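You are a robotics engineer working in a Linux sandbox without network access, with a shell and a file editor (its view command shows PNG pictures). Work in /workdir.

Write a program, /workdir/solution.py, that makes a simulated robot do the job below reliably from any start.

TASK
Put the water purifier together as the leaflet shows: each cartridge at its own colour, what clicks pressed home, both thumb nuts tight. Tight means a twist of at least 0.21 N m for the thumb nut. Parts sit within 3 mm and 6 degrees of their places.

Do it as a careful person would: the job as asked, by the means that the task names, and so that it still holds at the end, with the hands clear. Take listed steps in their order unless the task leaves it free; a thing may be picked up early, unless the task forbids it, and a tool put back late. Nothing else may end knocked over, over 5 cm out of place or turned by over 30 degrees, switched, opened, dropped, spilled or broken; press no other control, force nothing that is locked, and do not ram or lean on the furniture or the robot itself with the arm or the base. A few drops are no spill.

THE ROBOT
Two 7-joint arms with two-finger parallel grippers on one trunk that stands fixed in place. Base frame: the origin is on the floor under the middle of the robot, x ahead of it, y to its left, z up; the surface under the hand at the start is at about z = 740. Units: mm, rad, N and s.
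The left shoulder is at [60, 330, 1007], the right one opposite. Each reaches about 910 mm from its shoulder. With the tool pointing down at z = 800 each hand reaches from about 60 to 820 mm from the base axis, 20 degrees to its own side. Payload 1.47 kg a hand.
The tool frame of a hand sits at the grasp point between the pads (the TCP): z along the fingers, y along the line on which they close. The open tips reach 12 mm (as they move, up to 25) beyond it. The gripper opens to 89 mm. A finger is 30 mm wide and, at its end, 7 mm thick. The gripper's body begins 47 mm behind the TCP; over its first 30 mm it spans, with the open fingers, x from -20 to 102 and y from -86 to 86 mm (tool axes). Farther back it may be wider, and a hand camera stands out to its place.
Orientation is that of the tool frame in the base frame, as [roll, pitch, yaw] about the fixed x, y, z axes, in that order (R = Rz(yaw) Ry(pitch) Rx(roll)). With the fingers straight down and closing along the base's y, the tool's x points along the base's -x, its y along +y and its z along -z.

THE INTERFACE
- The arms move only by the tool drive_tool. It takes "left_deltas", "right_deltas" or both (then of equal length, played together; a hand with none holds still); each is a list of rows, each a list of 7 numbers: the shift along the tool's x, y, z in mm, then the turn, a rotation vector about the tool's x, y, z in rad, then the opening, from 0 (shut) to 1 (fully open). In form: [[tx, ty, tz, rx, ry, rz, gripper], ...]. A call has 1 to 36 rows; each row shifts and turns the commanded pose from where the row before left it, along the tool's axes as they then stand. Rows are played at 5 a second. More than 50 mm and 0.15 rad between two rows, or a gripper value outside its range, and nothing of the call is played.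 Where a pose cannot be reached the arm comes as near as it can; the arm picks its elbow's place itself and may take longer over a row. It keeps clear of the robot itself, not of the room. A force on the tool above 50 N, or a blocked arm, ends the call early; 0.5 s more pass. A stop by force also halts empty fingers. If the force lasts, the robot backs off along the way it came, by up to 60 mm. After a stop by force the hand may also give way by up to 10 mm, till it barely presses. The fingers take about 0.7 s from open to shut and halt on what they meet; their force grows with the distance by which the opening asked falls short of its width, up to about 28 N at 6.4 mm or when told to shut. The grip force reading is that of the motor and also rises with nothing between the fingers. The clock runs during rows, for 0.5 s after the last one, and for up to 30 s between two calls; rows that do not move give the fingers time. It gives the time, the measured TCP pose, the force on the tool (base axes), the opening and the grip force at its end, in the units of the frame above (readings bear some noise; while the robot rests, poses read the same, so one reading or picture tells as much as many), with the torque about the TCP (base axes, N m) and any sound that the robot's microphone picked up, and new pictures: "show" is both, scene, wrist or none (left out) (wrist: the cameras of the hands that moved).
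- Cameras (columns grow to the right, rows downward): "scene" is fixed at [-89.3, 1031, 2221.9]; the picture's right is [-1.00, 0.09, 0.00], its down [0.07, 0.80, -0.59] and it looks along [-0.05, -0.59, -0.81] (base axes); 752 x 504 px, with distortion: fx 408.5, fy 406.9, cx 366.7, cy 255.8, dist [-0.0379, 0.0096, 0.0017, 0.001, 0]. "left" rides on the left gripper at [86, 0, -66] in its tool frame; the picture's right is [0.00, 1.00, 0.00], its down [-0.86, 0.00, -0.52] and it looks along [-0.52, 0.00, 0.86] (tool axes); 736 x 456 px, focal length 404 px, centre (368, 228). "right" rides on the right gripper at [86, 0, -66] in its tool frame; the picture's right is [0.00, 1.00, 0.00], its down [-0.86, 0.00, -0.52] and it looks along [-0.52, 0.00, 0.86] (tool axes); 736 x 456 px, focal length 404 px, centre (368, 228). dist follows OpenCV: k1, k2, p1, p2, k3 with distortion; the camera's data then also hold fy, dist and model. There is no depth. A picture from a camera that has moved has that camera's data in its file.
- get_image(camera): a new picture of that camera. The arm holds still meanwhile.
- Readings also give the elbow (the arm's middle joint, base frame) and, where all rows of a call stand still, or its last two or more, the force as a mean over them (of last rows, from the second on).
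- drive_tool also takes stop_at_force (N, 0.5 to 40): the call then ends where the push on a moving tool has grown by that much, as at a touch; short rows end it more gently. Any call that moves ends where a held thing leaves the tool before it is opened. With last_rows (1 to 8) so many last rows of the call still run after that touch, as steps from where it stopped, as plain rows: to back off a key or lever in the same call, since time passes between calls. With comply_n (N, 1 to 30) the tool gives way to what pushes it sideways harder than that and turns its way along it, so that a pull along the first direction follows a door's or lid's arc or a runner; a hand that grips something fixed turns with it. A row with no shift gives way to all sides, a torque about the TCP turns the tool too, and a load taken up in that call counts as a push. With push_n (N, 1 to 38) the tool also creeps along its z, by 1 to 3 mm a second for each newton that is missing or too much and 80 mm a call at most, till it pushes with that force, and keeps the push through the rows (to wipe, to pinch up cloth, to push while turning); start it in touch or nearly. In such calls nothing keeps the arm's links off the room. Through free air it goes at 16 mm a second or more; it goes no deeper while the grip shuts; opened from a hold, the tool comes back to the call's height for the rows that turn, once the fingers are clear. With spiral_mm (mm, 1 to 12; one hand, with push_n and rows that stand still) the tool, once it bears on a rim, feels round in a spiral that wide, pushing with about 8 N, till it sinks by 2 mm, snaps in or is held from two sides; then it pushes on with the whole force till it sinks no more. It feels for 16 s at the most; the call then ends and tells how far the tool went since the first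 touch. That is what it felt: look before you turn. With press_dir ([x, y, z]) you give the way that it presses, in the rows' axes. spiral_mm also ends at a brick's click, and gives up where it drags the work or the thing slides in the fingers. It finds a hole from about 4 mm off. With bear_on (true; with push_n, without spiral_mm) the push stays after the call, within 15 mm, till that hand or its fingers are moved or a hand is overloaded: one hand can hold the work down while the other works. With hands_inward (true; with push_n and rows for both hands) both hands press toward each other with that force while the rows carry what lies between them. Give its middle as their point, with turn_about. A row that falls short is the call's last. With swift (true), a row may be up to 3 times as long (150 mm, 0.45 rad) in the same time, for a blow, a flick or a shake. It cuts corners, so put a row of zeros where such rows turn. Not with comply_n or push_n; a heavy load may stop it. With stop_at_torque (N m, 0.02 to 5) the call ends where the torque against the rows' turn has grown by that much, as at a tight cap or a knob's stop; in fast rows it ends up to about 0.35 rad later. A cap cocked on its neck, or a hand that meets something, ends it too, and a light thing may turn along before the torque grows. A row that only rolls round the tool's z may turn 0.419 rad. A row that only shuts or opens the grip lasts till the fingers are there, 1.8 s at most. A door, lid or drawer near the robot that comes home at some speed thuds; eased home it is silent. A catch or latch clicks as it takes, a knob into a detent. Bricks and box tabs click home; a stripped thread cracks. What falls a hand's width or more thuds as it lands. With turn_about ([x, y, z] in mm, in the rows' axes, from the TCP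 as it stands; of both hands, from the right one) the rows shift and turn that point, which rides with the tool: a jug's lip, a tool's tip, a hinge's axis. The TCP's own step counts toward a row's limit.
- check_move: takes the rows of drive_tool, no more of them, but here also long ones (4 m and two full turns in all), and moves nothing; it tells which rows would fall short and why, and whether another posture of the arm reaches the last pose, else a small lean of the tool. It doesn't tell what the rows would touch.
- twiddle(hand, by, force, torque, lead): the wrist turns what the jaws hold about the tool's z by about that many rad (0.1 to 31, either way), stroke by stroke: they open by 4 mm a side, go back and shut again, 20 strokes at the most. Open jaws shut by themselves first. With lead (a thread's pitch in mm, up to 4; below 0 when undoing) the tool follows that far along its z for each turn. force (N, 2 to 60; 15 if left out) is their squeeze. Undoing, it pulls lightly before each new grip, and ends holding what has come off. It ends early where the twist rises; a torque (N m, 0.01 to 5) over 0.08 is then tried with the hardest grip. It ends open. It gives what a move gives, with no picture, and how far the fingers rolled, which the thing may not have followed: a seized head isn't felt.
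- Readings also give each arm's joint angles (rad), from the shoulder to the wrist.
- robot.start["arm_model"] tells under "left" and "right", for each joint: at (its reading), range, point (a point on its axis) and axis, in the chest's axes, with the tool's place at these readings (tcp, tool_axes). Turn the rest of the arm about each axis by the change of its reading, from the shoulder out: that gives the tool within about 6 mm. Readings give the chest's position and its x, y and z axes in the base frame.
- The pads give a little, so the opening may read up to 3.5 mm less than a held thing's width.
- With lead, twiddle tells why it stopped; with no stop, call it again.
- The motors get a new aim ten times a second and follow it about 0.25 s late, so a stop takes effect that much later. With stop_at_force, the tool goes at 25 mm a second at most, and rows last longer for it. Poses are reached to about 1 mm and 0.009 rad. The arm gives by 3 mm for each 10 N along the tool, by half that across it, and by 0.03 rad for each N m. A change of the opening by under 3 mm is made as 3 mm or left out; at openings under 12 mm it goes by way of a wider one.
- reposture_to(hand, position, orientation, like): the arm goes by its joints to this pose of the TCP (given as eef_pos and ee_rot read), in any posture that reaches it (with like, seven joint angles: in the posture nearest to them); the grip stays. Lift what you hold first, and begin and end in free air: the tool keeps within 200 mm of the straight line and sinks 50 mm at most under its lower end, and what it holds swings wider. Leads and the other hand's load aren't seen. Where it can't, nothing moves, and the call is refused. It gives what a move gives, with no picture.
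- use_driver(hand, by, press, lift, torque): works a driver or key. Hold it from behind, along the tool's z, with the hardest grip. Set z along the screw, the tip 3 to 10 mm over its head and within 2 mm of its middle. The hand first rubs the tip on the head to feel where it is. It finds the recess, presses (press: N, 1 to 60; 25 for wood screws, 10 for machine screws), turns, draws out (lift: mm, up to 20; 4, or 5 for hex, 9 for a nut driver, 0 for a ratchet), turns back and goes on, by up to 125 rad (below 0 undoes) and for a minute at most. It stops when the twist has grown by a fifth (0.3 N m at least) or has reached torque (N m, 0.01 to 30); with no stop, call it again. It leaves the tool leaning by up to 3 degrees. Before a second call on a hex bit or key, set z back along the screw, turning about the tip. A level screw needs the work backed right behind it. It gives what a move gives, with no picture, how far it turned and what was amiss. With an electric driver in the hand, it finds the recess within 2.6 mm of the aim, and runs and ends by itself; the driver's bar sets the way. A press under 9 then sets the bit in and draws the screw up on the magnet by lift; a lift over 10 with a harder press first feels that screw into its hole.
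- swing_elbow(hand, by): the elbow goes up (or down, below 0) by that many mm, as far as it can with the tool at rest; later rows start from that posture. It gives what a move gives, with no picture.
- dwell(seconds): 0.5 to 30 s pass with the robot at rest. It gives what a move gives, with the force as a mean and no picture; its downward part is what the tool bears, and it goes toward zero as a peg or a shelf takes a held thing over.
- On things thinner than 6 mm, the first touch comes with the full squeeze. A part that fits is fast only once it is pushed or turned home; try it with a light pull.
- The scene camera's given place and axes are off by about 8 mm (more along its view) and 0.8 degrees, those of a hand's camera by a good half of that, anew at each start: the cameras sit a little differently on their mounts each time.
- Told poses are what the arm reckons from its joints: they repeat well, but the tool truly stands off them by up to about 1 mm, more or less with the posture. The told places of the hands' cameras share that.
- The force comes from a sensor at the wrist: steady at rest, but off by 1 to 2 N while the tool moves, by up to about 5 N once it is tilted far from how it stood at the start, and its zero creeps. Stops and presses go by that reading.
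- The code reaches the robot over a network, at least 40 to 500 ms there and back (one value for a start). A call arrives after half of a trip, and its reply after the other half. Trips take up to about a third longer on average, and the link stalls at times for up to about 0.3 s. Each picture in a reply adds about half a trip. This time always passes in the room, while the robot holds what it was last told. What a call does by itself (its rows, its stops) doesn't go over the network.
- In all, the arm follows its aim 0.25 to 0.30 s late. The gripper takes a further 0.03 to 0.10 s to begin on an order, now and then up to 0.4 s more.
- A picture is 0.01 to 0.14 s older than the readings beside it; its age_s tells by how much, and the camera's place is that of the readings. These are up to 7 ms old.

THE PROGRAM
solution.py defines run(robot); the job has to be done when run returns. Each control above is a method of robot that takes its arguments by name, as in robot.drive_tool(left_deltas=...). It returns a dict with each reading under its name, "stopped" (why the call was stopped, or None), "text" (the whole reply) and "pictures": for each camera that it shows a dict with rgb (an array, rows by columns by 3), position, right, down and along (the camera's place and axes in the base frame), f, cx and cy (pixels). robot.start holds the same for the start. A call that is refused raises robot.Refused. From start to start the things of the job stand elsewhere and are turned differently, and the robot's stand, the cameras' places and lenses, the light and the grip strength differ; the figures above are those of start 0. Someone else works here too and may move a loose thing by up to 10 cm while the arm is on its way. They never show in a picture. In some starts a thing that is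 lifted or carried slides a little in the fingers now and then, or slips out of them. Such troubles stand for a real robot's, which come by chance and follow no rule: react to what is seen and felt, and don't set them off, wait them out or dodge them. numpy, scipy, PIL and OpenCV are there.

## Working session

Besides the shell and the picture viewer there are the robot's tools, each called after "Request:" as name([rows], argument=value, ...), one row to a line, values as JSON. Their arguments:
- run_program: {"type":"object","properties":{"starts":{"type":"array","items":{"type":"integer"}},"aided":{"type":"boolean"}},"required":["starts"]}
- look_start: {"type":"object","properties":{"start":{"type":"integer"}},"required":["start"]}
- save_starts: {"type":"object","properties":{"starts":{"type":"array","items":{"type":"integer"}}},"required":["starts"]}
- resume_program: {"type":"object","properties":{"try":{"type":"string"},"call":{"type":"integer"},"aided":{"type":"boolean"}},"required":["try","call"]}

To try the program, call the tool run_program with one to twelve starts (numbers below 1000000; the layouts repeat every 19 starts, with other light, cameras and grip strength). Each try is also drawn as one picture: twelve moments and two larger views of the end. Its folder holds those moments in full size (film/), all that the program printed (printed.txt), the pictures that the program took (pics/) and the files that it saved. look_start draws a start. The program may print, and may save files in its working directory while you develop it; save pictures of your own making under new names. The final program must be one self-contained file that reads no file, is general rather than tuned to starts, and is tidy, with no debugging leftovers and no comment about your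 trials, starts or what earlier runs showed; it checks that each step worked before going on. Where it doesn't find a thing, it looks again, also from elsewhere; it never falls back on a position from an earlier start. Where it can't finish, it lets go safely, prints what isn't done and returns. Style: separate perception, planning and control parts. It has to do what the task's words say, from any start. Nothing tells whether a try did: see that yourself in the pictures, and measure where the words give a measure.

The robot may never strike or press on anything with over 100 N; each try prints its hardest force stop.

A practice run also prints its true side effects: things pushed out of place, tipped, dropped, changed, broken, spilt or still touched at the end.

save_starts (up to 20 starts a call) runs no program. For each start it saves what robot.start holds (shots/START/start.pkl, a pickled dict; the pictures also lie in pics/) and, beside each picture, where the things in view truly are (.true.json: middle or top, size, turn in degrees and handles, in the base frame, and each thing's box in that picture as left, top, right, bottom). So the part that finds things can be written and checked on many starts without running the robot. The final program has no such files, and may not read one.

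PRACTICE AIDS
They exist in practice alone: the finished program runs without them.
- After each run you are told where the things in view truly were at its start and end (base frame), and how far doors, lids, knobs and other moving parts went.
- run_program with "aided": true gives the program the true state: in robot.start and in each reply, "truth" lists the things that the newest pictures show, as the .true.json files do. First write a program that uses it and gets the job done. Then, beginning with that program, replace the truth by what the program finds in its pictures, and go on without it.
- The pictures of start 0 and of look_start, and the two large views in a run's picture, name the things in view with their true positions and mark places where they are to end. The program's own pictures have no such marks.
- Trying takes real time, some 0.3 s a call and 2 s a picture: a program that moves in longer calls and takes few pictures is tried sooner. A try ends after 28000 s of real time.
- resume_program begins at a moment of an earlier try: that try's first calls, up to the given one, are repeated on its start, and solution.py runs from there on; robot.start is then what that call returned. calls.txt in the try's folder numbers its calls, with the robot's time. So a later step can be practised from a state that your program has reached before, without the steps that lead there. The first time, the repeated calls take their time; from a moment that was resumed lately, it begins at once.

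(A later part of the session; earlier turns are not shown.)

```bash
cd /workdir; cat src/c_sight.py
```

```text
# ======================================================================================
# Perception
# ======================================================================================

# Typical log(red / green) and log(blue / green) of each paint, with the base as white.
TINTS = [(WHITE, 0.0, 0.0), (BOARD, 0.17, -0.2), (BOARD, 0.25, -0.35), (TABLE, -0.08, -0.085),
         (SLATE, -0.06, 0.09), (YELLOW, 0.17, -0.85), (GREEN, -0.4, -0.35), (BLUE, -0.35, 0.35),
         (RED, 0.7, -0.1), (TEAL, -0.55, -0.02)]
TINT_GRID = np.stack(np.meshgrid(*[np.arange(-200, 200) / 100] * 2, indexing="ij"), -1)
TINT_TABLE = np.array([t[0] for t in TINTS], np.uint8)[
    np.argmin([norm(TINT_GRID - t[1:], axis=2) for t in TINTS], 0)]

# How well a pixel's class (column) suits a surface's paint (row), given shade and gloss.
SUITS = np.eye(12, dtype=np.float32)
SUITS[WHITE, [GREY, BLACK]] = 0.8, 0.4
SUITS[BLACK, [GREY, SLATE]] = 0.5, 0.2
SUITS[SLATE, [GREY, BLACK]] = 0.6, 0.7
SUITS[SHINY, WHITE:] = 1


def classify(image, white):
    """The paint that each pixel shows."""
    level = np.log((cv2.GaussianBlur(image.astype(np.float32), (0, 0), 0.8) + 3) / np.float32(white + 3))
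    index = ((level[..., ::2] - level[..., 1:2]) * 100 + 200.5).clip(0, 399).astype(int)
    paints, light = TINT_TABLE[index[..., 0], index[..., 1]], level[..., 1]
    paints[(paints == WHITE) & (light < -0.45)] = GREY
    paints[(paints == GREY) & (light < -0.85)] = BLACK
    paints[(paints <= SLATE) & (light < np.where(paints == BOARD, -1.9, -1.4))] = BLACK
    return paints


def glitter(image):
    """From 0 to 1: how restless the brightness is round each pixel, as on polished metal."""
    level = np.log(image[..., 1].astype(np.float32) + 10)
    detail = abs(level - cv2.GaussianBlur(level, (0, 0), 3))
    return (cv2.GaussianBlur(detail, (0, 0), 2) * 15 - 0.2).clip(0, 1)


class Eye:
    """What is learnt about a hand's camera: how it sits on its mount, and its white."""

    def __init__(self):
        self.mount = np.zeros(6)
        self.white = np.array([190.0, 190.0, 190.0])
        self.tools = []

    def steady(self, camera, tool):
        """The tool's pose as it follows from the camera's, which bears less noise."""
        self.tools.append(inverse(camera) @ tool)
        tools = np.array(self.tools)
        return camera @ frame(tools[:, :3, 3].mean(0), Rotation.from_matrix(tools[:, :3, :3]).mean().as_matrix())


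class View:
    """One picture of a hand's camera, with the hand's pose and opening."""

    def __init__(self, picture, eye, tool, width):
        self.image = cv2.GaussianBlur(np.ascontiguousarray(picture["rgb"], np.uint8), (0, 0), 0.6)
        axes = np.stack([picture["right"], picture["down"], picture["along"]], 1)
        self.told = frame(picture["position"], Rotation.from_matrix(axes).as_matrix())
        self.eye, self.tool, self.width = eye, eye.steady(self.told, tool), width
        self.focal, self.middle = picture["f"], np.array([picture["cx"], picture["cy"]], float)
        self.size = np.array(self.image.shape[1::-1])
        self.drift = np.zeros(6)
        self.fingers = Shape([Solid(box(*b), shows="none") for b in finger_boxes(width)])
        self.paints = classify(self.image, eye.white)

    @property
    def pose(self):
        offset = self.eye.mount + self.drift
        return self.told @ frame(offset[:3], turn(offset[3:]))

    def project(self, points, margin=0):
        """Pixels of points, and which of them lie in the picture."""
        pose = self.pose
        x, y, z = (pose[:3, :3].T @ (points - pose[:3, 3]).reshape(-1, 3).T).reshape(3, *points.shape[:-1])
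        scale = self.focal / np.maximum(z, 1)
        x, y = self.middle[0] + x * scale, self.middle[1] + y * scale
        right, bottom = self.size - 1 - margin
        return np.stack([x, y], -1), (z > 15) & (x >= margin) & (x <= right) & (y >= margin) & (y <= bottom)

    def at_height(self, pixels, z):
        """Where the rays through pixels meet a level."""
        pose = self.pose
        rays = np.c_[(pixels - self.middle) / self.focal, np.ones(len(pixels))] @ pose[:3, :3].T
        return pose[:3, 3] + rays * ((z - pose[2, 3]) / np.minimum(rays[:, 2], -1e-3))[:, None]

    def cover(self, bodies, margin):
        """Which pixels are taken up by the fingers or by shapes at given poses."""
        mask = np.zeros(self.image.shape[:2], np.uint8)
        back = inverse(self.pose)
        for shape, pose in [*bodies, (self.fingers, self.tool)]:
            for solid in shape.solids:
                corners = place(pose, solid.corners)
                corners = corners[place(back, corners)[:, 2] > 10]
                if len(corners) > 2:
                    outline = cv2.convexHull(np.rint(self.project(corners)[0]).astype(np.int32))
                    cv2.fillConvexPoly(mask, outline, 1)
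        return cv2.dilate(mask, np.ones((2 * margin + 1,) * 2, np.uint8)) > 0

    def read(self, picture, pixels):
        x, y = ((pixels[..., k] + 0.5).clip(0, self.size[k] - 1).astype(np.int32) for k in (0, 1))
        return picture.reshape(-1, *picture.shape[2:]).take(y * self.size[0] + x, 0)


class Match:
    """The edges of a shape at a pose, matched with those of a picture within `reach` px.
    An outline must border on the right paint; a lenient match takes any strong edge too."""

    def __init__(self, view, shape, pose, others, reach, lenient=False):
        camera = view.pose
        eye = camera[:3, 3]
        sight = place(inverse(pose), eye) - shape.points
        front1, front2 = (sight * shape.normals1).sum(1), (sight * shape.normals2).sum(1)
        outline = (front1 > 0) != (front2 > 0)
        crease = shape.crease & (np.minimum(front1, front2) > 0.12 * norm(sight, axis=1))
        pixels, inside = view.project(place(pose, shape.points), 4)
        index = np.flatnonzero((outline | crease) & inside)
        points = place(pose, shape.points[index])
        outward = unit(shape.normals1 + shape.normals2)[index] @ pose[:3, :3].T
        clear = ~shape.hides(pose, points + 0.4 * outward, eye, -0.1)
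        for other, at in [*others, (view.fingers, view.tool)]:
            clear &= ~other.hides(at, points + 3 * unit(eye - points), eye, 1.0)
        index, self.points, outward = index[clear], points[clear], outward[clear]
        self.index, self.pixels, self.outline = index, pixels[index], outline[index]

        local = place(inverse(camera), self.points)
        plane = np.cross(local, shape.tangents[index] @ (camera[:3, :3].T @ pose[:3, :3]).T)
        plane *= np.where((plane * (outward @ camera[:3, :3])).sum(1) < 0, -1, 1)[:, None]
        plane /= norm(plane[:, :2], axis=1, keepdims=True) + 1e-9
        self.normals = plane[:, :2]
        self.slopes = plane @ camera[:3, :3].T * view.focal / local[:, 2:]
        slant = norm(np.cross(unit(self.points - eye), shape.tangents[index] @ pose[:3, :3].T), axis=1)
        self.length = shape.length[index] * slant * view.focal / local[:, 2]
        self.paint, self.faint = shape.paint[index], shape.faint[index]
        self.tolerance = (0.6 * view.focal / local[:, 2]).clip(1.3, 2.5)
        self.offsets, self.trust = self._search(view, reach, lenient)

    def _search(self, view, reach, lenient):
        if not len(self.points):
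            return np.zeros(0), np.zeros(0)
        step = 0.5 if reach < 5 else 1.0
        lag, count = int(1 / step), int(reach / step)
        along = np.arange(-count - 4 * lag, count + 4 * lag + 1) * step
        line = (self.pixels[:, None] + along[:, None] * self.normals[:, None]).astype(np.float32)
        aside = (self.normals[:, None, ::-1] * [1, -1]).astype(np.float32)
        profile = sum(cv2.remap(view.image, line + k * aside, None, cv2.INTER_LINEAR,
                                borderMode=cv2.BORDER_REPLICATE).astype(np.float32)
                      for k in (-1, 0, 1)) / 3
        worn = SUITS[self.paint[:, None], view.read(view.paints, line)].cumsum(1) / (3 * lag)
        spots = np.arange(4 * lag, len(along) - 4 * lag)
        steep = [norm(profile[:, spots + k + 1] - profile[:, spots + k - 1], axis=2) / (2 * step)
                 for k in (-1, 0, 1)]
        inner = worn[:, spots - lag] - worn[:, spots - 4 * lag]
        outer = worn[:, spots + 4 * lag - 1] - worn[:, spots + lag - 1]
        fitting = np.where(self.outline[:, None], inner - outer, np.minimum(inner, outer))
        least = np.select([self.paint < 0, self.paint == SHINY], [1.0, 0.6], 0.03)[:, None]
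        fitting = np.maximum(fitting.clip(least, 1), lenient * (steep[1] / 25 - 0.3).clip(0, 0.7))
        trust = fitting * (steep[1] / 8).clip(0, 1) * (steep[1] >= np.maximum(steep[0], steep[2]))
        merit = trust * steep[1] ** 0.3 * np.exp(-(along[spots] / reach) ** 2)
        best = np.arange(len(line)), merit.argmax(1)
        before, peak, after = (s[best] for s in steep)
        nudge = 0.5 * (before - after) / np.minimum(before - 2 * peak + after, -1e-3)
        return along[spots][best[1]] + step * nudge.clip(-0.5, 0.5), trust[best]

    def agreement(self):
        """Length of the edges that are found in place, and of all that should show (px)."""
        found = (abs(self.offsets) < self.tolerance) * (self.trust * 2).clip(0, 1)
        return np.array([found, np.where(self.faint, found, 1)]) @ self.length


class Guess:
    """A shape's pose to be adjusted to views, with how far it may stray along given axes."""

    def __init__(self, shape, pose, views, others, slack, axes=np.eye(3), lenient=False):
        self.shape, self.pose, self.views, self.others = shape, pose.copy(), views, others
        self.anchor, self.lenient = pose.copy(), lenient
        self.stiffness = np.kron(np.eye(2), axes.T) / np.array(slack, float)[:, None]

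    @property
    def centre(self):
        return place(self.pose, self.shape.centre)

    def strayed(self):
        return np.r_[self.centre - place(self.anchor, self.shape.centre),
                     turn_vector(self.pose[:3, :3] @ self.anchor[:3, :3].T)]

    def matches(self, reach):
        return [Match(view, self.shape, self.pose, self.others, reach, self.lenient) for view in self.views]

    def weigh(self):
        """Notes the share of its edges that are found, and the evidence that they give."""
        found, due = sum((m.agreement() for m in self.matches(3)), np.zeros(2))
        self.agreement, self.evidence, self.due = found / (due + 10), found - 0.7 * (due - found), due
        return self


DRIFT_SLACK = np.array([0.4, 0.4, 0.4, 0.002, 0.002, 0.002])
MOUNT_SLACK = np.array([3, 3, 6, 0.012, 0.012, 0.012])


def adjust(guesses, reaches, drifting=(), eyes=()):
    """Moves the guesses onto the edges in their views (robust Gauss-Newton). The drift of
    the views in `drifting` and the mounts of `eyes` are estimated along with them."""
    column = {item: slice(6 * k, 6 * k + 6) for k, item in enumerate([*guesses, *drifting, *eyes])}
    size = 6 * len(column)
    for reach in reaches:
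        prior, pull = np.zeros((size, size)), np.zeros(size)
        for item, where in column.items():
            if item in guesses:
                stiffness, strayed = item.stiffness, item.strayed()
            elif item in eyes:
                stiffness, strayed = np.diag(1 / MOUNT_SLACK), item.mount
            else:
                stiffness, strayed = np.diag(1 / DRIFT_SLACK), item.drift
            prior[where, where] = stiffness.T @ stiffness
            pull[where] = -prior[where, where] @ strayed
        rows, offsets, weights = [np.zeros((0, size))], [[]], [[]]
        for guess in guesses:
            for view, match in zip(guess.views, guess.matches(reach)):
                block, camera = np.zeros((len(match.points), size)), view.pose
                block[:, column[guess]] = np.c_[match.slopes,
                                                np.cross(match.points - guess.centre, match.slopes)]
                lever = np.cross(match.points - camera[:3, 3], match.slopes)
                for item in (view, view.eye):
                    if item in column:
                        block[:, column[item]] = -np.c_[match.slopes @ camera[:3, :3],
                                                        lever @ camera[:3, :3]]
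                rows.append(block)
                offsets.append(match.offsets)
                weights.append(match.trust * np.minimum(match.length, 8) / 6)
        rows, offsets, weights = np.vstack(rows), np.concatenate(offsets), np.concatenate(weights)
        change = np.zeros(size)
        for scale in np.array([0.6, 0.4, 0.25, 0.2, 0.2]) * reach:
            weighted = rows.T * (weights / (1 + ((offsets - rows @ change) / scale) ** 2))
            change = np.linalg.solve(weighted @ rows + prior, weighted @ offsets + pull)
        for item, where in column.items():
            if item in guesses:
                item.pose = shifted(turned(item.pose, change[where][3:], item.centre), change[where][:3])
            elif item in eyes:
                item.mount = item.mount + change[where]
            else:
                item.drift = item.drift + change[where]
```

```bash
cd /workdir; cat src/d_scene.py
```

```text
FREE = (8, 8, 8, 0.3, 0.3, 0.5)
LEVEL = (8, 8, 8, 0.004, 0.004, 0.5)
RESTING = (8, 8, 0.3, 0.004, 0.004, 0.5)
SURE, CLEAR = 0.5, 0.75
CELL, AREA_CORNER, AREA_CELLS = 4.0, np.array([200.0, -800.0]), (225, 400)


def moved(kind, first, second):
    """How far the farthest point of a part goes between two poses."""
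    points = kind.skin if kind.turns else kind.skin * EZ
    return norm(place(first, points) - place(second, points), axis=1).max()


def rests_of(kind, up):
    """The axes of a part that may point up; of a round part's sides, the one nearest `up`."""
    if not kind.turns:
        return np.array([rest if rest[2] else unit(up * [1, 1, 0] + 1e-9 * EX) for rest in kind.rests])
    return np.vstack([kind.rests, -kind.rests[kind.rests[:, 2] == 0]])


def shown(maps, points, weights=1.0):
    """The mean of each view's map (value, weight) over groups of points (n, k, 3)."""
    weights = np.broadcast_to(weights, points.shape[:2])
    total, weight = 0, 0.4 * weights.sum(1) + 1e-6
    for view, values in maps.items():
        pixels, inside = view.project(points)
        value = np.einsum("nkc,nk->nc", view.read(values, pixels), inside * weights)
        total, weight = total + value[:, 0], weight + value[:, 1]
    return total / weight


class Part:
    """A piece of the kit: where it is (None if lost) and the views that show it there."""

    def __init__(self, kind):
        self.kind, self.pose, self.views, self.agreement = kind, None, [], 0.0
        self.slot, self.last_seen = None, None

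    def lose(self):
        if self.pose is not None:
            self.last_seen = self.centre
        if self.slot is not None:
            self.slot.part, self.slot.tight = None, False
        self.pose, self.views, self.slot = None, [], None

    def take(self, guess):
        self.pose, self.views, self.agreement = guess.pose, guess.views, guess.agreement

    @property
    def centre(self):
        return place(self.pose, self.kind.shape.centre)


class Scene:
    """All that is known of the things on the table."""

    def __init__(self):
        self.eyes = {side: Eye() for side in SIDES}
        self.chance = np.random.default_rng(1)
        self.base, self.board, self.base_doubtful = Part(BASE), None, False
        self.socket_paints, self.stands = [], []
        self.parts = [Part(kind) for kind in (*CARTRIDGES.values(), KNOB, BAR, GRID, LINK,
                                              LINK, SPOUT, NUT, NUT)]
        self.seen, self.bare = np.zeros((2, *AREA_CELLS))
        self.furniture = np.zeros(AREA_CELLS)

    def bodies(self, *but):
        return [(part.kind.shape, part.pose) for part in (self.base, *self.parts)
                if part.pose is not None and part not in but]

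    def home_for(self, part, slot):
        """The pose at home in a slot that is nearest to how the part is turned now."""
        home = self.base.pose @ slot.home
        if part.kind is BAR and part.pose[2, 2] < 0:
            home = home @ turned(frame(), np.pi * EY, BAR.middle)
        upright = turn(shortest_turn(part.pose[:3, 2], home[:3, 2])) @ part.pose[:3, :3]
        angle, turns = heading(frame(rotation=home[:3, :3].T @ upright)), part.kind.turns
        if turns:
            angle = np.round(angle * turns / (2 * np.pi)) * 2 * np.pi / turns
        return home @ spin(angle * EZ)

    def ground(self, points):
        """The height of the board or the table under points."""
        local = place(inverse(self.board), points)
        on_board = (abs(local[..., :2]) < BOARD_SHAPE.corners.max(0)[:2]).all(-1)
        return self.board[2, 3] - np.where(on_board, 0, BOARD_THICKNESS)

    # ---- The base, which also serves to calibrate the cameras

    def find_base(self, view):
        """Looks for four discs of different colours in a row. Tells whether it found them."""
        level = TABLE_TOP + BOARD_THICKNESS
        discs = []
        for paint in CARTRIDGE_PAINTS:
            _, _, stats, middles = cv2.connectedComponentsWithStats(np.uint8(view.paints == paint))
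            spots = view.at_height(middles[1:], level + PLATE_TOP)
            depth = place(inverse(view.pose), spots)[:, 2]
            areas = stats[1:, cv2.CC_STAT_AREA] * (depth / view.focal) ** 2
            discs += [(paint, spot) for spot, area in zip(spots, areas) if 120 < area < 700]
        best = None
        for (_, first), (_, last) in itertools.permutations(discs, 2):
            if abs(norm(first - last) - (SOCKET_YS[0] - SOCKET_YS[-1])) > 15:
                continue
            along = unit(first - last)
            pose = frame((first + last) / 2 - PLATE_TOP * EZ, np.c_[np.cross(along, EZ), along, EZ])
            sockets = [place(pose, np.array([0, y, PLATE_TOP])) for y in SOCKET_YS]
            paints = [next((p for p, spot in discs if norm(spot - s) < 9), None) for s in sockets]
            if set(paints) == set(CARTRIDGE_PAINTS):
                guess = Guess(BASE.shape, pose, [view], [], (20, 20, 8, 0.01, 0.01, 0.1))
                adjust([guess], (10, 7, 5, 4, 3, 2))
                guess.weigh()
                if guess.agreement > 0.6 and (best is None or guess.agreement > best.agreement):
                    best, self.socket_paints = guess, paints
        if best is not None:
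            self.base.pose = best.pose
        return best is not None

    def calibrate(self, views):
        """Fits the base and the cameras' mounts and whites to views from many sides."""
        eyes = list({view.eye: None for view in views})
        level = frame([*self.base.pose[:2, 3], TABLE_TOP + BOARD_THICKNESS], turn(heading(self.base.pose) * EZ))
        guess = Guess(BASE.shape, level, views, [], (20, 20, 0.5, 0.0005, 0.0005, 0.1))
        adjust([guess], (16, 16, 12, 10, 7, 5, 4), eyes=eyes)
        adjust([guess], (3, 2.5, 2, 2), views, eyes)
        self.base.pose = guess.pose
        top = place(guess.pose, box((-30, 30), (-60, 0, 60), [BLOCK_TOP]))
        for eye in eyes:
            own = [view for view in views if view.eye is eye]
            eye.white = np.median(np.vstack([view.read(view.image, view.project(top)[0])[view.project(top)[1]]
                                             for view in own]), 0)
            for view in own:
                view.paints = classify(view.image, eye.white)
        return guess.weigh().agreement > 0.7

    def find_board(self, views):
        guess = Guess(BOARD_SHAPE, self.base.pose, views, self.bodies(), (60, 60, 0.01, 1e-4, 1e-4, 0.2))
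        adjust([guess], (60, 40, 20, 10, 5, 3))
        self.board = guess.pose

    # ---- Furniture: whatever large thing covers the table beside the board

    def map_furniture(self, views):
        cells = AREA_CORNER + CELL * np.moveaxis(np.indices(AREA_CELLS), 0, -1)
        points = np.dstack([cells, np.full(AREA_CELLS, self.board[2, 3] - BOARD_THICKNESS)])
        on_board = self.ground(points) > points[..., 2] + 1
        for view in views:
            pixels, inside = view.project(points)
            inside &= ~view.read(view.cover([(BOARD_SHAPE, self.board), *self.bodies()], 3), pixels)
            table = cv2.erode(np.uint8(view.paints == TABLE), np.ones((3, 3), np.uint8))
            self.seen += inside
            self.bare += inside & (view.read(table, pixels) > 0)
        nearest = distance_transform_edt((self.seen == 0) | on_board, return_distances=False, return_indices=True)
        covered = np.uint8((self.bare <= 0.3 * self.seen)[tuple(nearest)] & ~on_board)
        covered = cv2.morphologyEx(covered, cv2.MORPH_CLOSE, np.ones((5, 5), np.uint8))
        covered = cv2.morphologyEx(covered, cv2.MORPH_OPEN, np.ones((17, 17), np.uint8))
        self.furniture = CELL * (cv2.distanceTransform(covered, cv2.DIST_L2, 5)
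                                 - cv2.distanceTransform(1 - covered, cv2.DIST_L2, 5)).clip(-99, 99)

    def into_furniture(self, points):
        """How far points stand within the furniture's outline; below zero beside it."""
        index = (points[..., :2] - AREA_CORNER) / CELL
        return map_coordinates(self.furniture, np.moveaxis(index, -1, 0), order=1, mode="nearest")

    # ---- Close looks at things whose place is roughly known

    def track(self, part, view, slack, jolts=(), axes=np.eye(3)):
        """The part fitted to one view. Unless that is clear, it is tried from nudged and
        from jolted poses too. Of two fits that are as good, the nearer one is taken."""
        others, best, most = self.bodies(part), None, -np.inf
        nudges = 2 * np.r_[np.eye(6)[:3], -np.eye(6)[:3]]
        for jolt, reach, enough in [(np.zeros(6), 7, 1), *[(nudge, 5, 0.9) for nudge in nudges],
                                    *[(jolt, 14, CLEAR + 0.05) for jolt in (np.zeros(6), *jolts)]]:
            if best is not None and best.agreement > enough:
                break
            guess = Guess(part.kind.shape, part.pose, [view], others, slack, axes, lenient=True)
            guess.pose = shifted(turned(part.pose, axes @ jolt[3:], part.centre), axes @ jolt[:3])
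            adjust([guess], [r for r in (14, 10, 7, 5, 3.5, 3, 2.5) if r <= reach])
            guess.weigh()
            merit = guess.evidence - 0.03 * guess.due * min(moved(part.kind, part.pose, guess.pose), 4)
            if merit > most:
                best, most = guess, merit
        return best

    def confirm(self, part, view):
        """Refines where a part lies, or finds it nearby. Tells whether it still lay there."""
        guess, before = self.track(part, view, (2, 2, 0.6, 0.02, 0.02, 0.05)), part.pose
        if self.convincing(part.kind, guess) and moved(part.kind, before, guess.pose) < 5:
            part.take(guess)
            return True
        self.find(part, [view], part.centre)
        return False

    def track_held(self, part, view):
        """Refines how a part sits between the fingers. Tells whether it could be made out."""
        jolts = [np.array([x, 0, z, 0, angle, 0]) for x, z, angle in
                 ((0, 7, 0), (0, -7, 0), (7, 0, 0), (-7, 0, 0), (0, 0, 0.2), (0, 0, -0.2),
                  (0, 14, 0), (0, 0, 0.4), (0, 0, -0.4))]
        guess = self.track(part, view, (2, 0.6, 1.5, 0.02, 0.06, 0.02), jolts, view.tool[:3, :3])
        if self.convincing(part.kind, guess, 0.4):
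            part.take(guess)
            return True
        return False

    def track_base(self, view):
        """Refines the base's pose, and that of all that is fitted to it."""
        jolts = [np.array([x, y, 0, 0, 0, 0]) for x in (-8, 8) for y in (-8, 8)]
        guess = self.track(self.base, view, (2, 2, 0.5, 0.002, 0.002, 0.01), jolts)
        if guess.agreement > SURE:
            self.move_base(guess.pose)
        return guess.agreement > SURE or guess.due < 150

    def move_base(self, pose):
        for part in self.parts:
            if part.slot is not None:
                part.pose = pose @ inverse(self.base.pose) @ part.pose
        self.base.pose = pose

    def refind_base(self, views):
        """Searches the views for a base that has been pushed. Tells whether it is found."""
        fitted = [part for part in self.parts if part.slot is not None]
        others, pose = self.bodies(self.base, *fitted), self.base.pose
        maps = {view: np.dstack([SUITS[WHITE, view.paints], np.ones(view.paints.shape, np.float32)])
                * ~view.cover(others, 1)[..., None] for view in views}
        inner = box(np.linspace(-112, 39, 7), np.linspace(-149, 149, 13), [PLATE_TOP])
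        outer = np.vstack([box((-126, 53), np.linspace(-150, 150, 13), [0]),
                           box(np.linspace(-115, 42, 7), (-163, 163), [0])])
        poses = pose[None]
        for spread_mm in (50, 20, 10, 5, 3, 1.5):
            jolt = self.chance.normal(0, spread_mm, (600, 3))
            poses = poses[np.arange(600) % len(poses)] @ frame(jolt * (1, 1, 0), turn(jolt * EZ / 250))
            poses = poses[np.argsort(shown(maps, place(poses, outer)) - shown(maps, place(poses, inner)))[:15]]
        for candidate in poses[:5]:
            self.move_base(candidate)
            guess = Guess(BASE.shape, candidate, views, self.bodies(self.base), (20, 20, 0.5, 0.002, 0.002, 0.2))
            adjust([guess], (14, 10, 7, 5, 3, 2))
            if guess.weigh().agreement > 0.65:
                self.move_base(guess.pose)
                return True
        self.move_base(pose)
        return False

    def audit(self, views, *but):
        """Searches anew for the parts whose places the views show to be empty."""
        for part in self.parts:
            if part.pose is not None and part not in but and part.kind.paint != SHINY:
                guess = Guess(part.kind.shape, part.pose, views, self.bodies(part), FREE)
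                suits = self.suits(part.kind, guess)
                if len(suits) > 24 and suits.mean() < 0.4 and guess.weigh().agreement < 0.3:
                    self.find(part, views, part.centre)

    # ---- Loose parts

    def find(self, part, views, near=None, within=160, least=SURE):
        """Searches the views for a part, anywhere or near a point. Tells whether it is found."""
        kind, others = part.kind, self.bodies(part)
        known = [] if part.pose is None else [part.pose]
        best = None
        part.lose()
        for on_base in (False, True)[:1 + (least <= SURE)]:
            for pose in itertools.chain(known, self._propose(kind, views, others, near, within, on_base)):
                guess = self._best_of_kin(kind, self.refine(kind, pose, views, others))
                if self.convincing(kind, guess, least):
                    best = guess if best is None or guess.evidence > best.evidence else best
                    if guess.agreement > CLEAR:
                        break
            if best is not None:
                part.take(best)
                return True
        return False

    def find_missing(self, views):
        """Searches for all parts that are not known: the clear cases first, the doubtful twice."""
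        missing = [part for part in self.parts if part.pose is None]
        for part in missing:
            self.find(part, views, least=SURE if part.kind in CARTRIDGES.values() else 0.7)
        for part in missing + missing:
            if part.pose is None or part.agreement < CLEAR:
                self.find(part, views)

    def note_stands(self):
        """Notes the holder in which the spout stands and the blocks on which the bar lies."""
        for part in self.parts:
            if part.pose is not None and abs(part.pose[2, 2]) > 0.95:
                level = frame(part.pose[:3, 3], turn(heading(part.pose) * EZ))
                if part.kind is SPOUT:
                    level[2, 3] = self.ground(level[:3, 3])
                    self.stands.append((SPOUT_HOLDER, level))
                elif part.kind is BAR:
                    level[2, 3] = part.centre[2] - 3
                    self.stands.append((BAR_BLOCKS, level))

    def convincing(self, kind, guess, least=SURE):
        return guess.agreement > least and self.suits(kind, guess).mean() > (0.3 if kind.paint == SHINY else 0.5)

    def _best_of_kin(self, kind, guess):
        """Tries the poses in which a part would look much the same."""
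        if guess.agreement < 0.3 or kind in (SPOUT, BASE):
            return guess
        if kind is BAR:
            changes = [frame(shift * EY) for shift in (-27, -18, -9, 9, 18, 27)]
        elif kind in (LINK, NUT, KNOB):
            axis = EY if kind is LINK else unit(np.cross(guess.pose[2, :3], EZ) + 1e-9 * EX)
            changes = [turned(frame(), k * np.pi / 2 * axis, kind.middle) for k in (1, 2, 3)]
        else:
            changes = [turned(frame(), np.pi * EX, kind.middle)]
        rivals = [guess] + [self.refine(kind, guess.pose @ change, guess.views, guess.others)
                            for change in changes]
        odds = np.array([1 + 0.15 * (r.pose[2, 2] > 0.7) - 0.2 * (self.sinking(kind, r.pose) > 2.5)
                         for r in rivals])
        agreement = odds * [rival.agreement for rival in rivals]
        evidence = odds * [rival.evidence for rival in rivals]
        best = rivals[np.where(agreement > agreement.max() - 0.15, evidence, -np.inf).argmax()]
        return self._best_of_kin(kind, best) if best.evidence > 1.02 * abs(guess.evidence) else best

    def sinking(self, kind, pose):
        """How deep a part's lowest corner lies under the ground; below zero if it floats."""
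        corners = place(pose, kind.shape.corners)
        return (self.ground(corners) - corners[:, 2]).max()

    def refine(self, kind, pose, views, others, reaches=(8, 6, 4, 3, 2.5, 2)):
        """Fits a pose freely, then as lying flat if that suits the pictures as well."""
        views = [view for view in views if view.project(place(pose, kind.probes))[1].mean() > 0.3]
        free = Guess(kind.shape, pose, views, others, FREE)
        adjust([free], reaches)
        free.weigh()
        up = free.pose[2, :3]
        rests = rests_of(kind, up)
        rest = free.pose[:3, :3] @ rests[(rests @ up).argmax()]
        level = turned(free.pose, shortest_turn(rest, EZ), free.centre)
        raised = kind is BAR and self.sinking(kind, level) < -6
        level = shifted(level, EZ * self.sinking(kind, level) * (not raised))
        far = norm(place(level, kind.probes) - place(free.pose, kind.probes), axis=1).max() > 7
        if far and not 0.3 < free.agreement < CLEAR:
            return free
        flat = Guess(kind.shape, level, views, others, LEVEL if raised else RESTING)
        adjust([flat], reaches if far else (4, 2.5, 2))
        return flat if flat.weigh().agreement > free.agreement - (0 if far else 0.06) else free

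    @staticmethod
    def suits(kind, guess):
        """How well the pixels within a guess suit the part's paint."""
        points, values = place(guess.pose, kind.probes), [np.zeros(3)]
        for view in guess.views:
            pixels, open_to_view = view.project(points)
            for shape, pose in [*guess.others, (view.fingers, view.tool)]:
                open_to_view &= ~shape.hides(pose, points, view.pose[:3, 3], 0.0)
            values.append(SUITS[kind.paint, view.read(view.paints, pixels[open_to_view])])
        return np.concatenate(values)

    def _propose(self, kind, views, others, near, within, on_base):
        """Yields rough poses at which a part fills a patch of its paint in all views."""
        explained = [body for body in others if not (on_base and body[0] is BASE.shape)]
        headroom = STUD_TOP if on_base else 20
        seed_maps, maps, seeds = {}, {}, [np.zeros((0, 3))]
        for view in views:
            free = ~view.cover(explained, 2)
            known = np.where(view.cover(others, 1), np.float32(0.2), np.float32(1))
            suits = patch = SUITS[kind.paint, view.paints] * free
            if kind is SPOUT:
                patch = np.float32(view.paints == SLATE) * free
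                suits = np.maximum(suits, glitter(view.image) * ~view.cover(explained, 5))
            seed_maps[view], maps[view] = (np.dstack([cv2.GaussianBlur(m, (0, 0), 1.2), np.maximum(known, m)])
                                           for m in (patch, suits))
            spots = np.argwhere(seed_maps[view][..., 0] > 0.45)[:, ::-1]
            if len(spots):
                spots = spots[self.chance.integers(len(spots), size=min(30000, 4 * len(spots)))]
                spots = view.at_height(spots, TABLE_TOP + 5 + (headroom + 35) * self.chance.random(len(spots)))
                index = (spots[:, :2] - AREA_CORNER) / CELL
                spots = spots[((index > 0) & (index < AREA_CELLS)).all(1) & (self.into_furniture(spots) < 0)]
                if near is not None:
                    spots = spots[norm(spots[:, :2] - near[:2], axis=1) < within]
                seeds.append(spots[:1200])
        seeds = np.vstack(seeds)
        worth = shown(seed_maps, seeds[:, None] + 4 * np.r_[np.eye(3), -np.eye(3)])
        for _ in range(6):
            seeds, worth = seeds[worth > 0.2], worth[worth > 0.2]
            if not len(seeds):
                return
            top = seeds[worth.argmax()]
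            close = norm(seeds - top, axis=1) < np.clip(0.6 * kind.shape.radius, 15, 50)
            facing = {view: m for view, m in maps.items() if view.project(top, -2 * kind.shape.radius)[1]}
            value, pose = self._evolve(kind, seeds[close & (worth > 0.6 * worth.max())], facing, headroom)
            covers = {view: np.dstack([view.cover([(kind.shape, pose)], 3), np.ones_like(m[..., 0])])
                      for view, m in facing.items()}
            worth[close | (shown(covers, seeds[:, None]) > 0.35)] = 0
            if value > 0.15 and self.into_furniture(place(pose, kind.probes)).mean() < 0:
                yield pose

    def _evolve(self, kind, seeds, maps, headroom):
        """The best pose that a random search finds round the seeds, with its merit."""
        chance, count = self.chance, 900
        ups = np.array([shortest_turn(rest, EZ) for rest in rests_of(kind, EX)])
        rotations = turn(chance.uniform(0, 7, (count, 1)) * EZ) @ turn(ups[chance.integers(len(ups), size=count)])
        flat = chance.random(count) < 0.6
        rotations[~flat] = turn(chance.normal(0, 0.3, ((~flat).sum(), 3))) @ rotations[~flat]
        inner = kind.probes[chance.integers(len(kind.probes), size=count)]
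        inner = (kind.shape.solids[1].centre if kind is SPOUT else inner * 0.7 + kind.middle * 0.3) - kind.shape.centre
        centres = seeds[chance.integers(len(seeds), size=count)] - (rotations @ inner[..., None])[..., 0]
        hull = kind.shape.corners[::max(1, len(kind.shape.corners) // 40)]
        for spread_mm in (6, 5, 4, 3, 2, 1.5, 1, 0):
            poses = frame(centres - rotations @ kind.shape.centre, rotations)
            corners = place(poses, hull)
            sunk = (self.ground(corners) - corners[..., 2]).max(1)
            rise = (sunk - np.where(flat, 0, sunk.clip(-headroom, 2)))[:, None] * EZ
            poses, centres = shifted(poses, rise), centres + rise
            level = np.exp(-(poses[:, 2, :3] @ kind.shell_normals.T / 0.4) ** 2)
            values = (shown(maps, place(poses, kind.probes)) + 0.02 * flat
                      - 0.4 * shown(maps, place(poses, kind.shell), level))
            order = np.argsort(-values)
            if not spread_mm:
                return values[order[0]], poses[order[0]]
            pick = np.repeat(np.r_[order[flat[order]][:int(3 * spread_mm)],
                                   order[~flat[order]][:int(3 * spread_mm)]], 10)
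            flat, jolt = flat[pick], chance.normal(0, spread_mm, (len(pick), 6))
            jolt[::10], jolt[flat, 3:5] = 0, 0
            centres = centres[pick] + 0.7 * jolt[:, :3]
            rotations = turn(jolt[:, 3:] / kind.shape.radius) @ rotations[pick]
```

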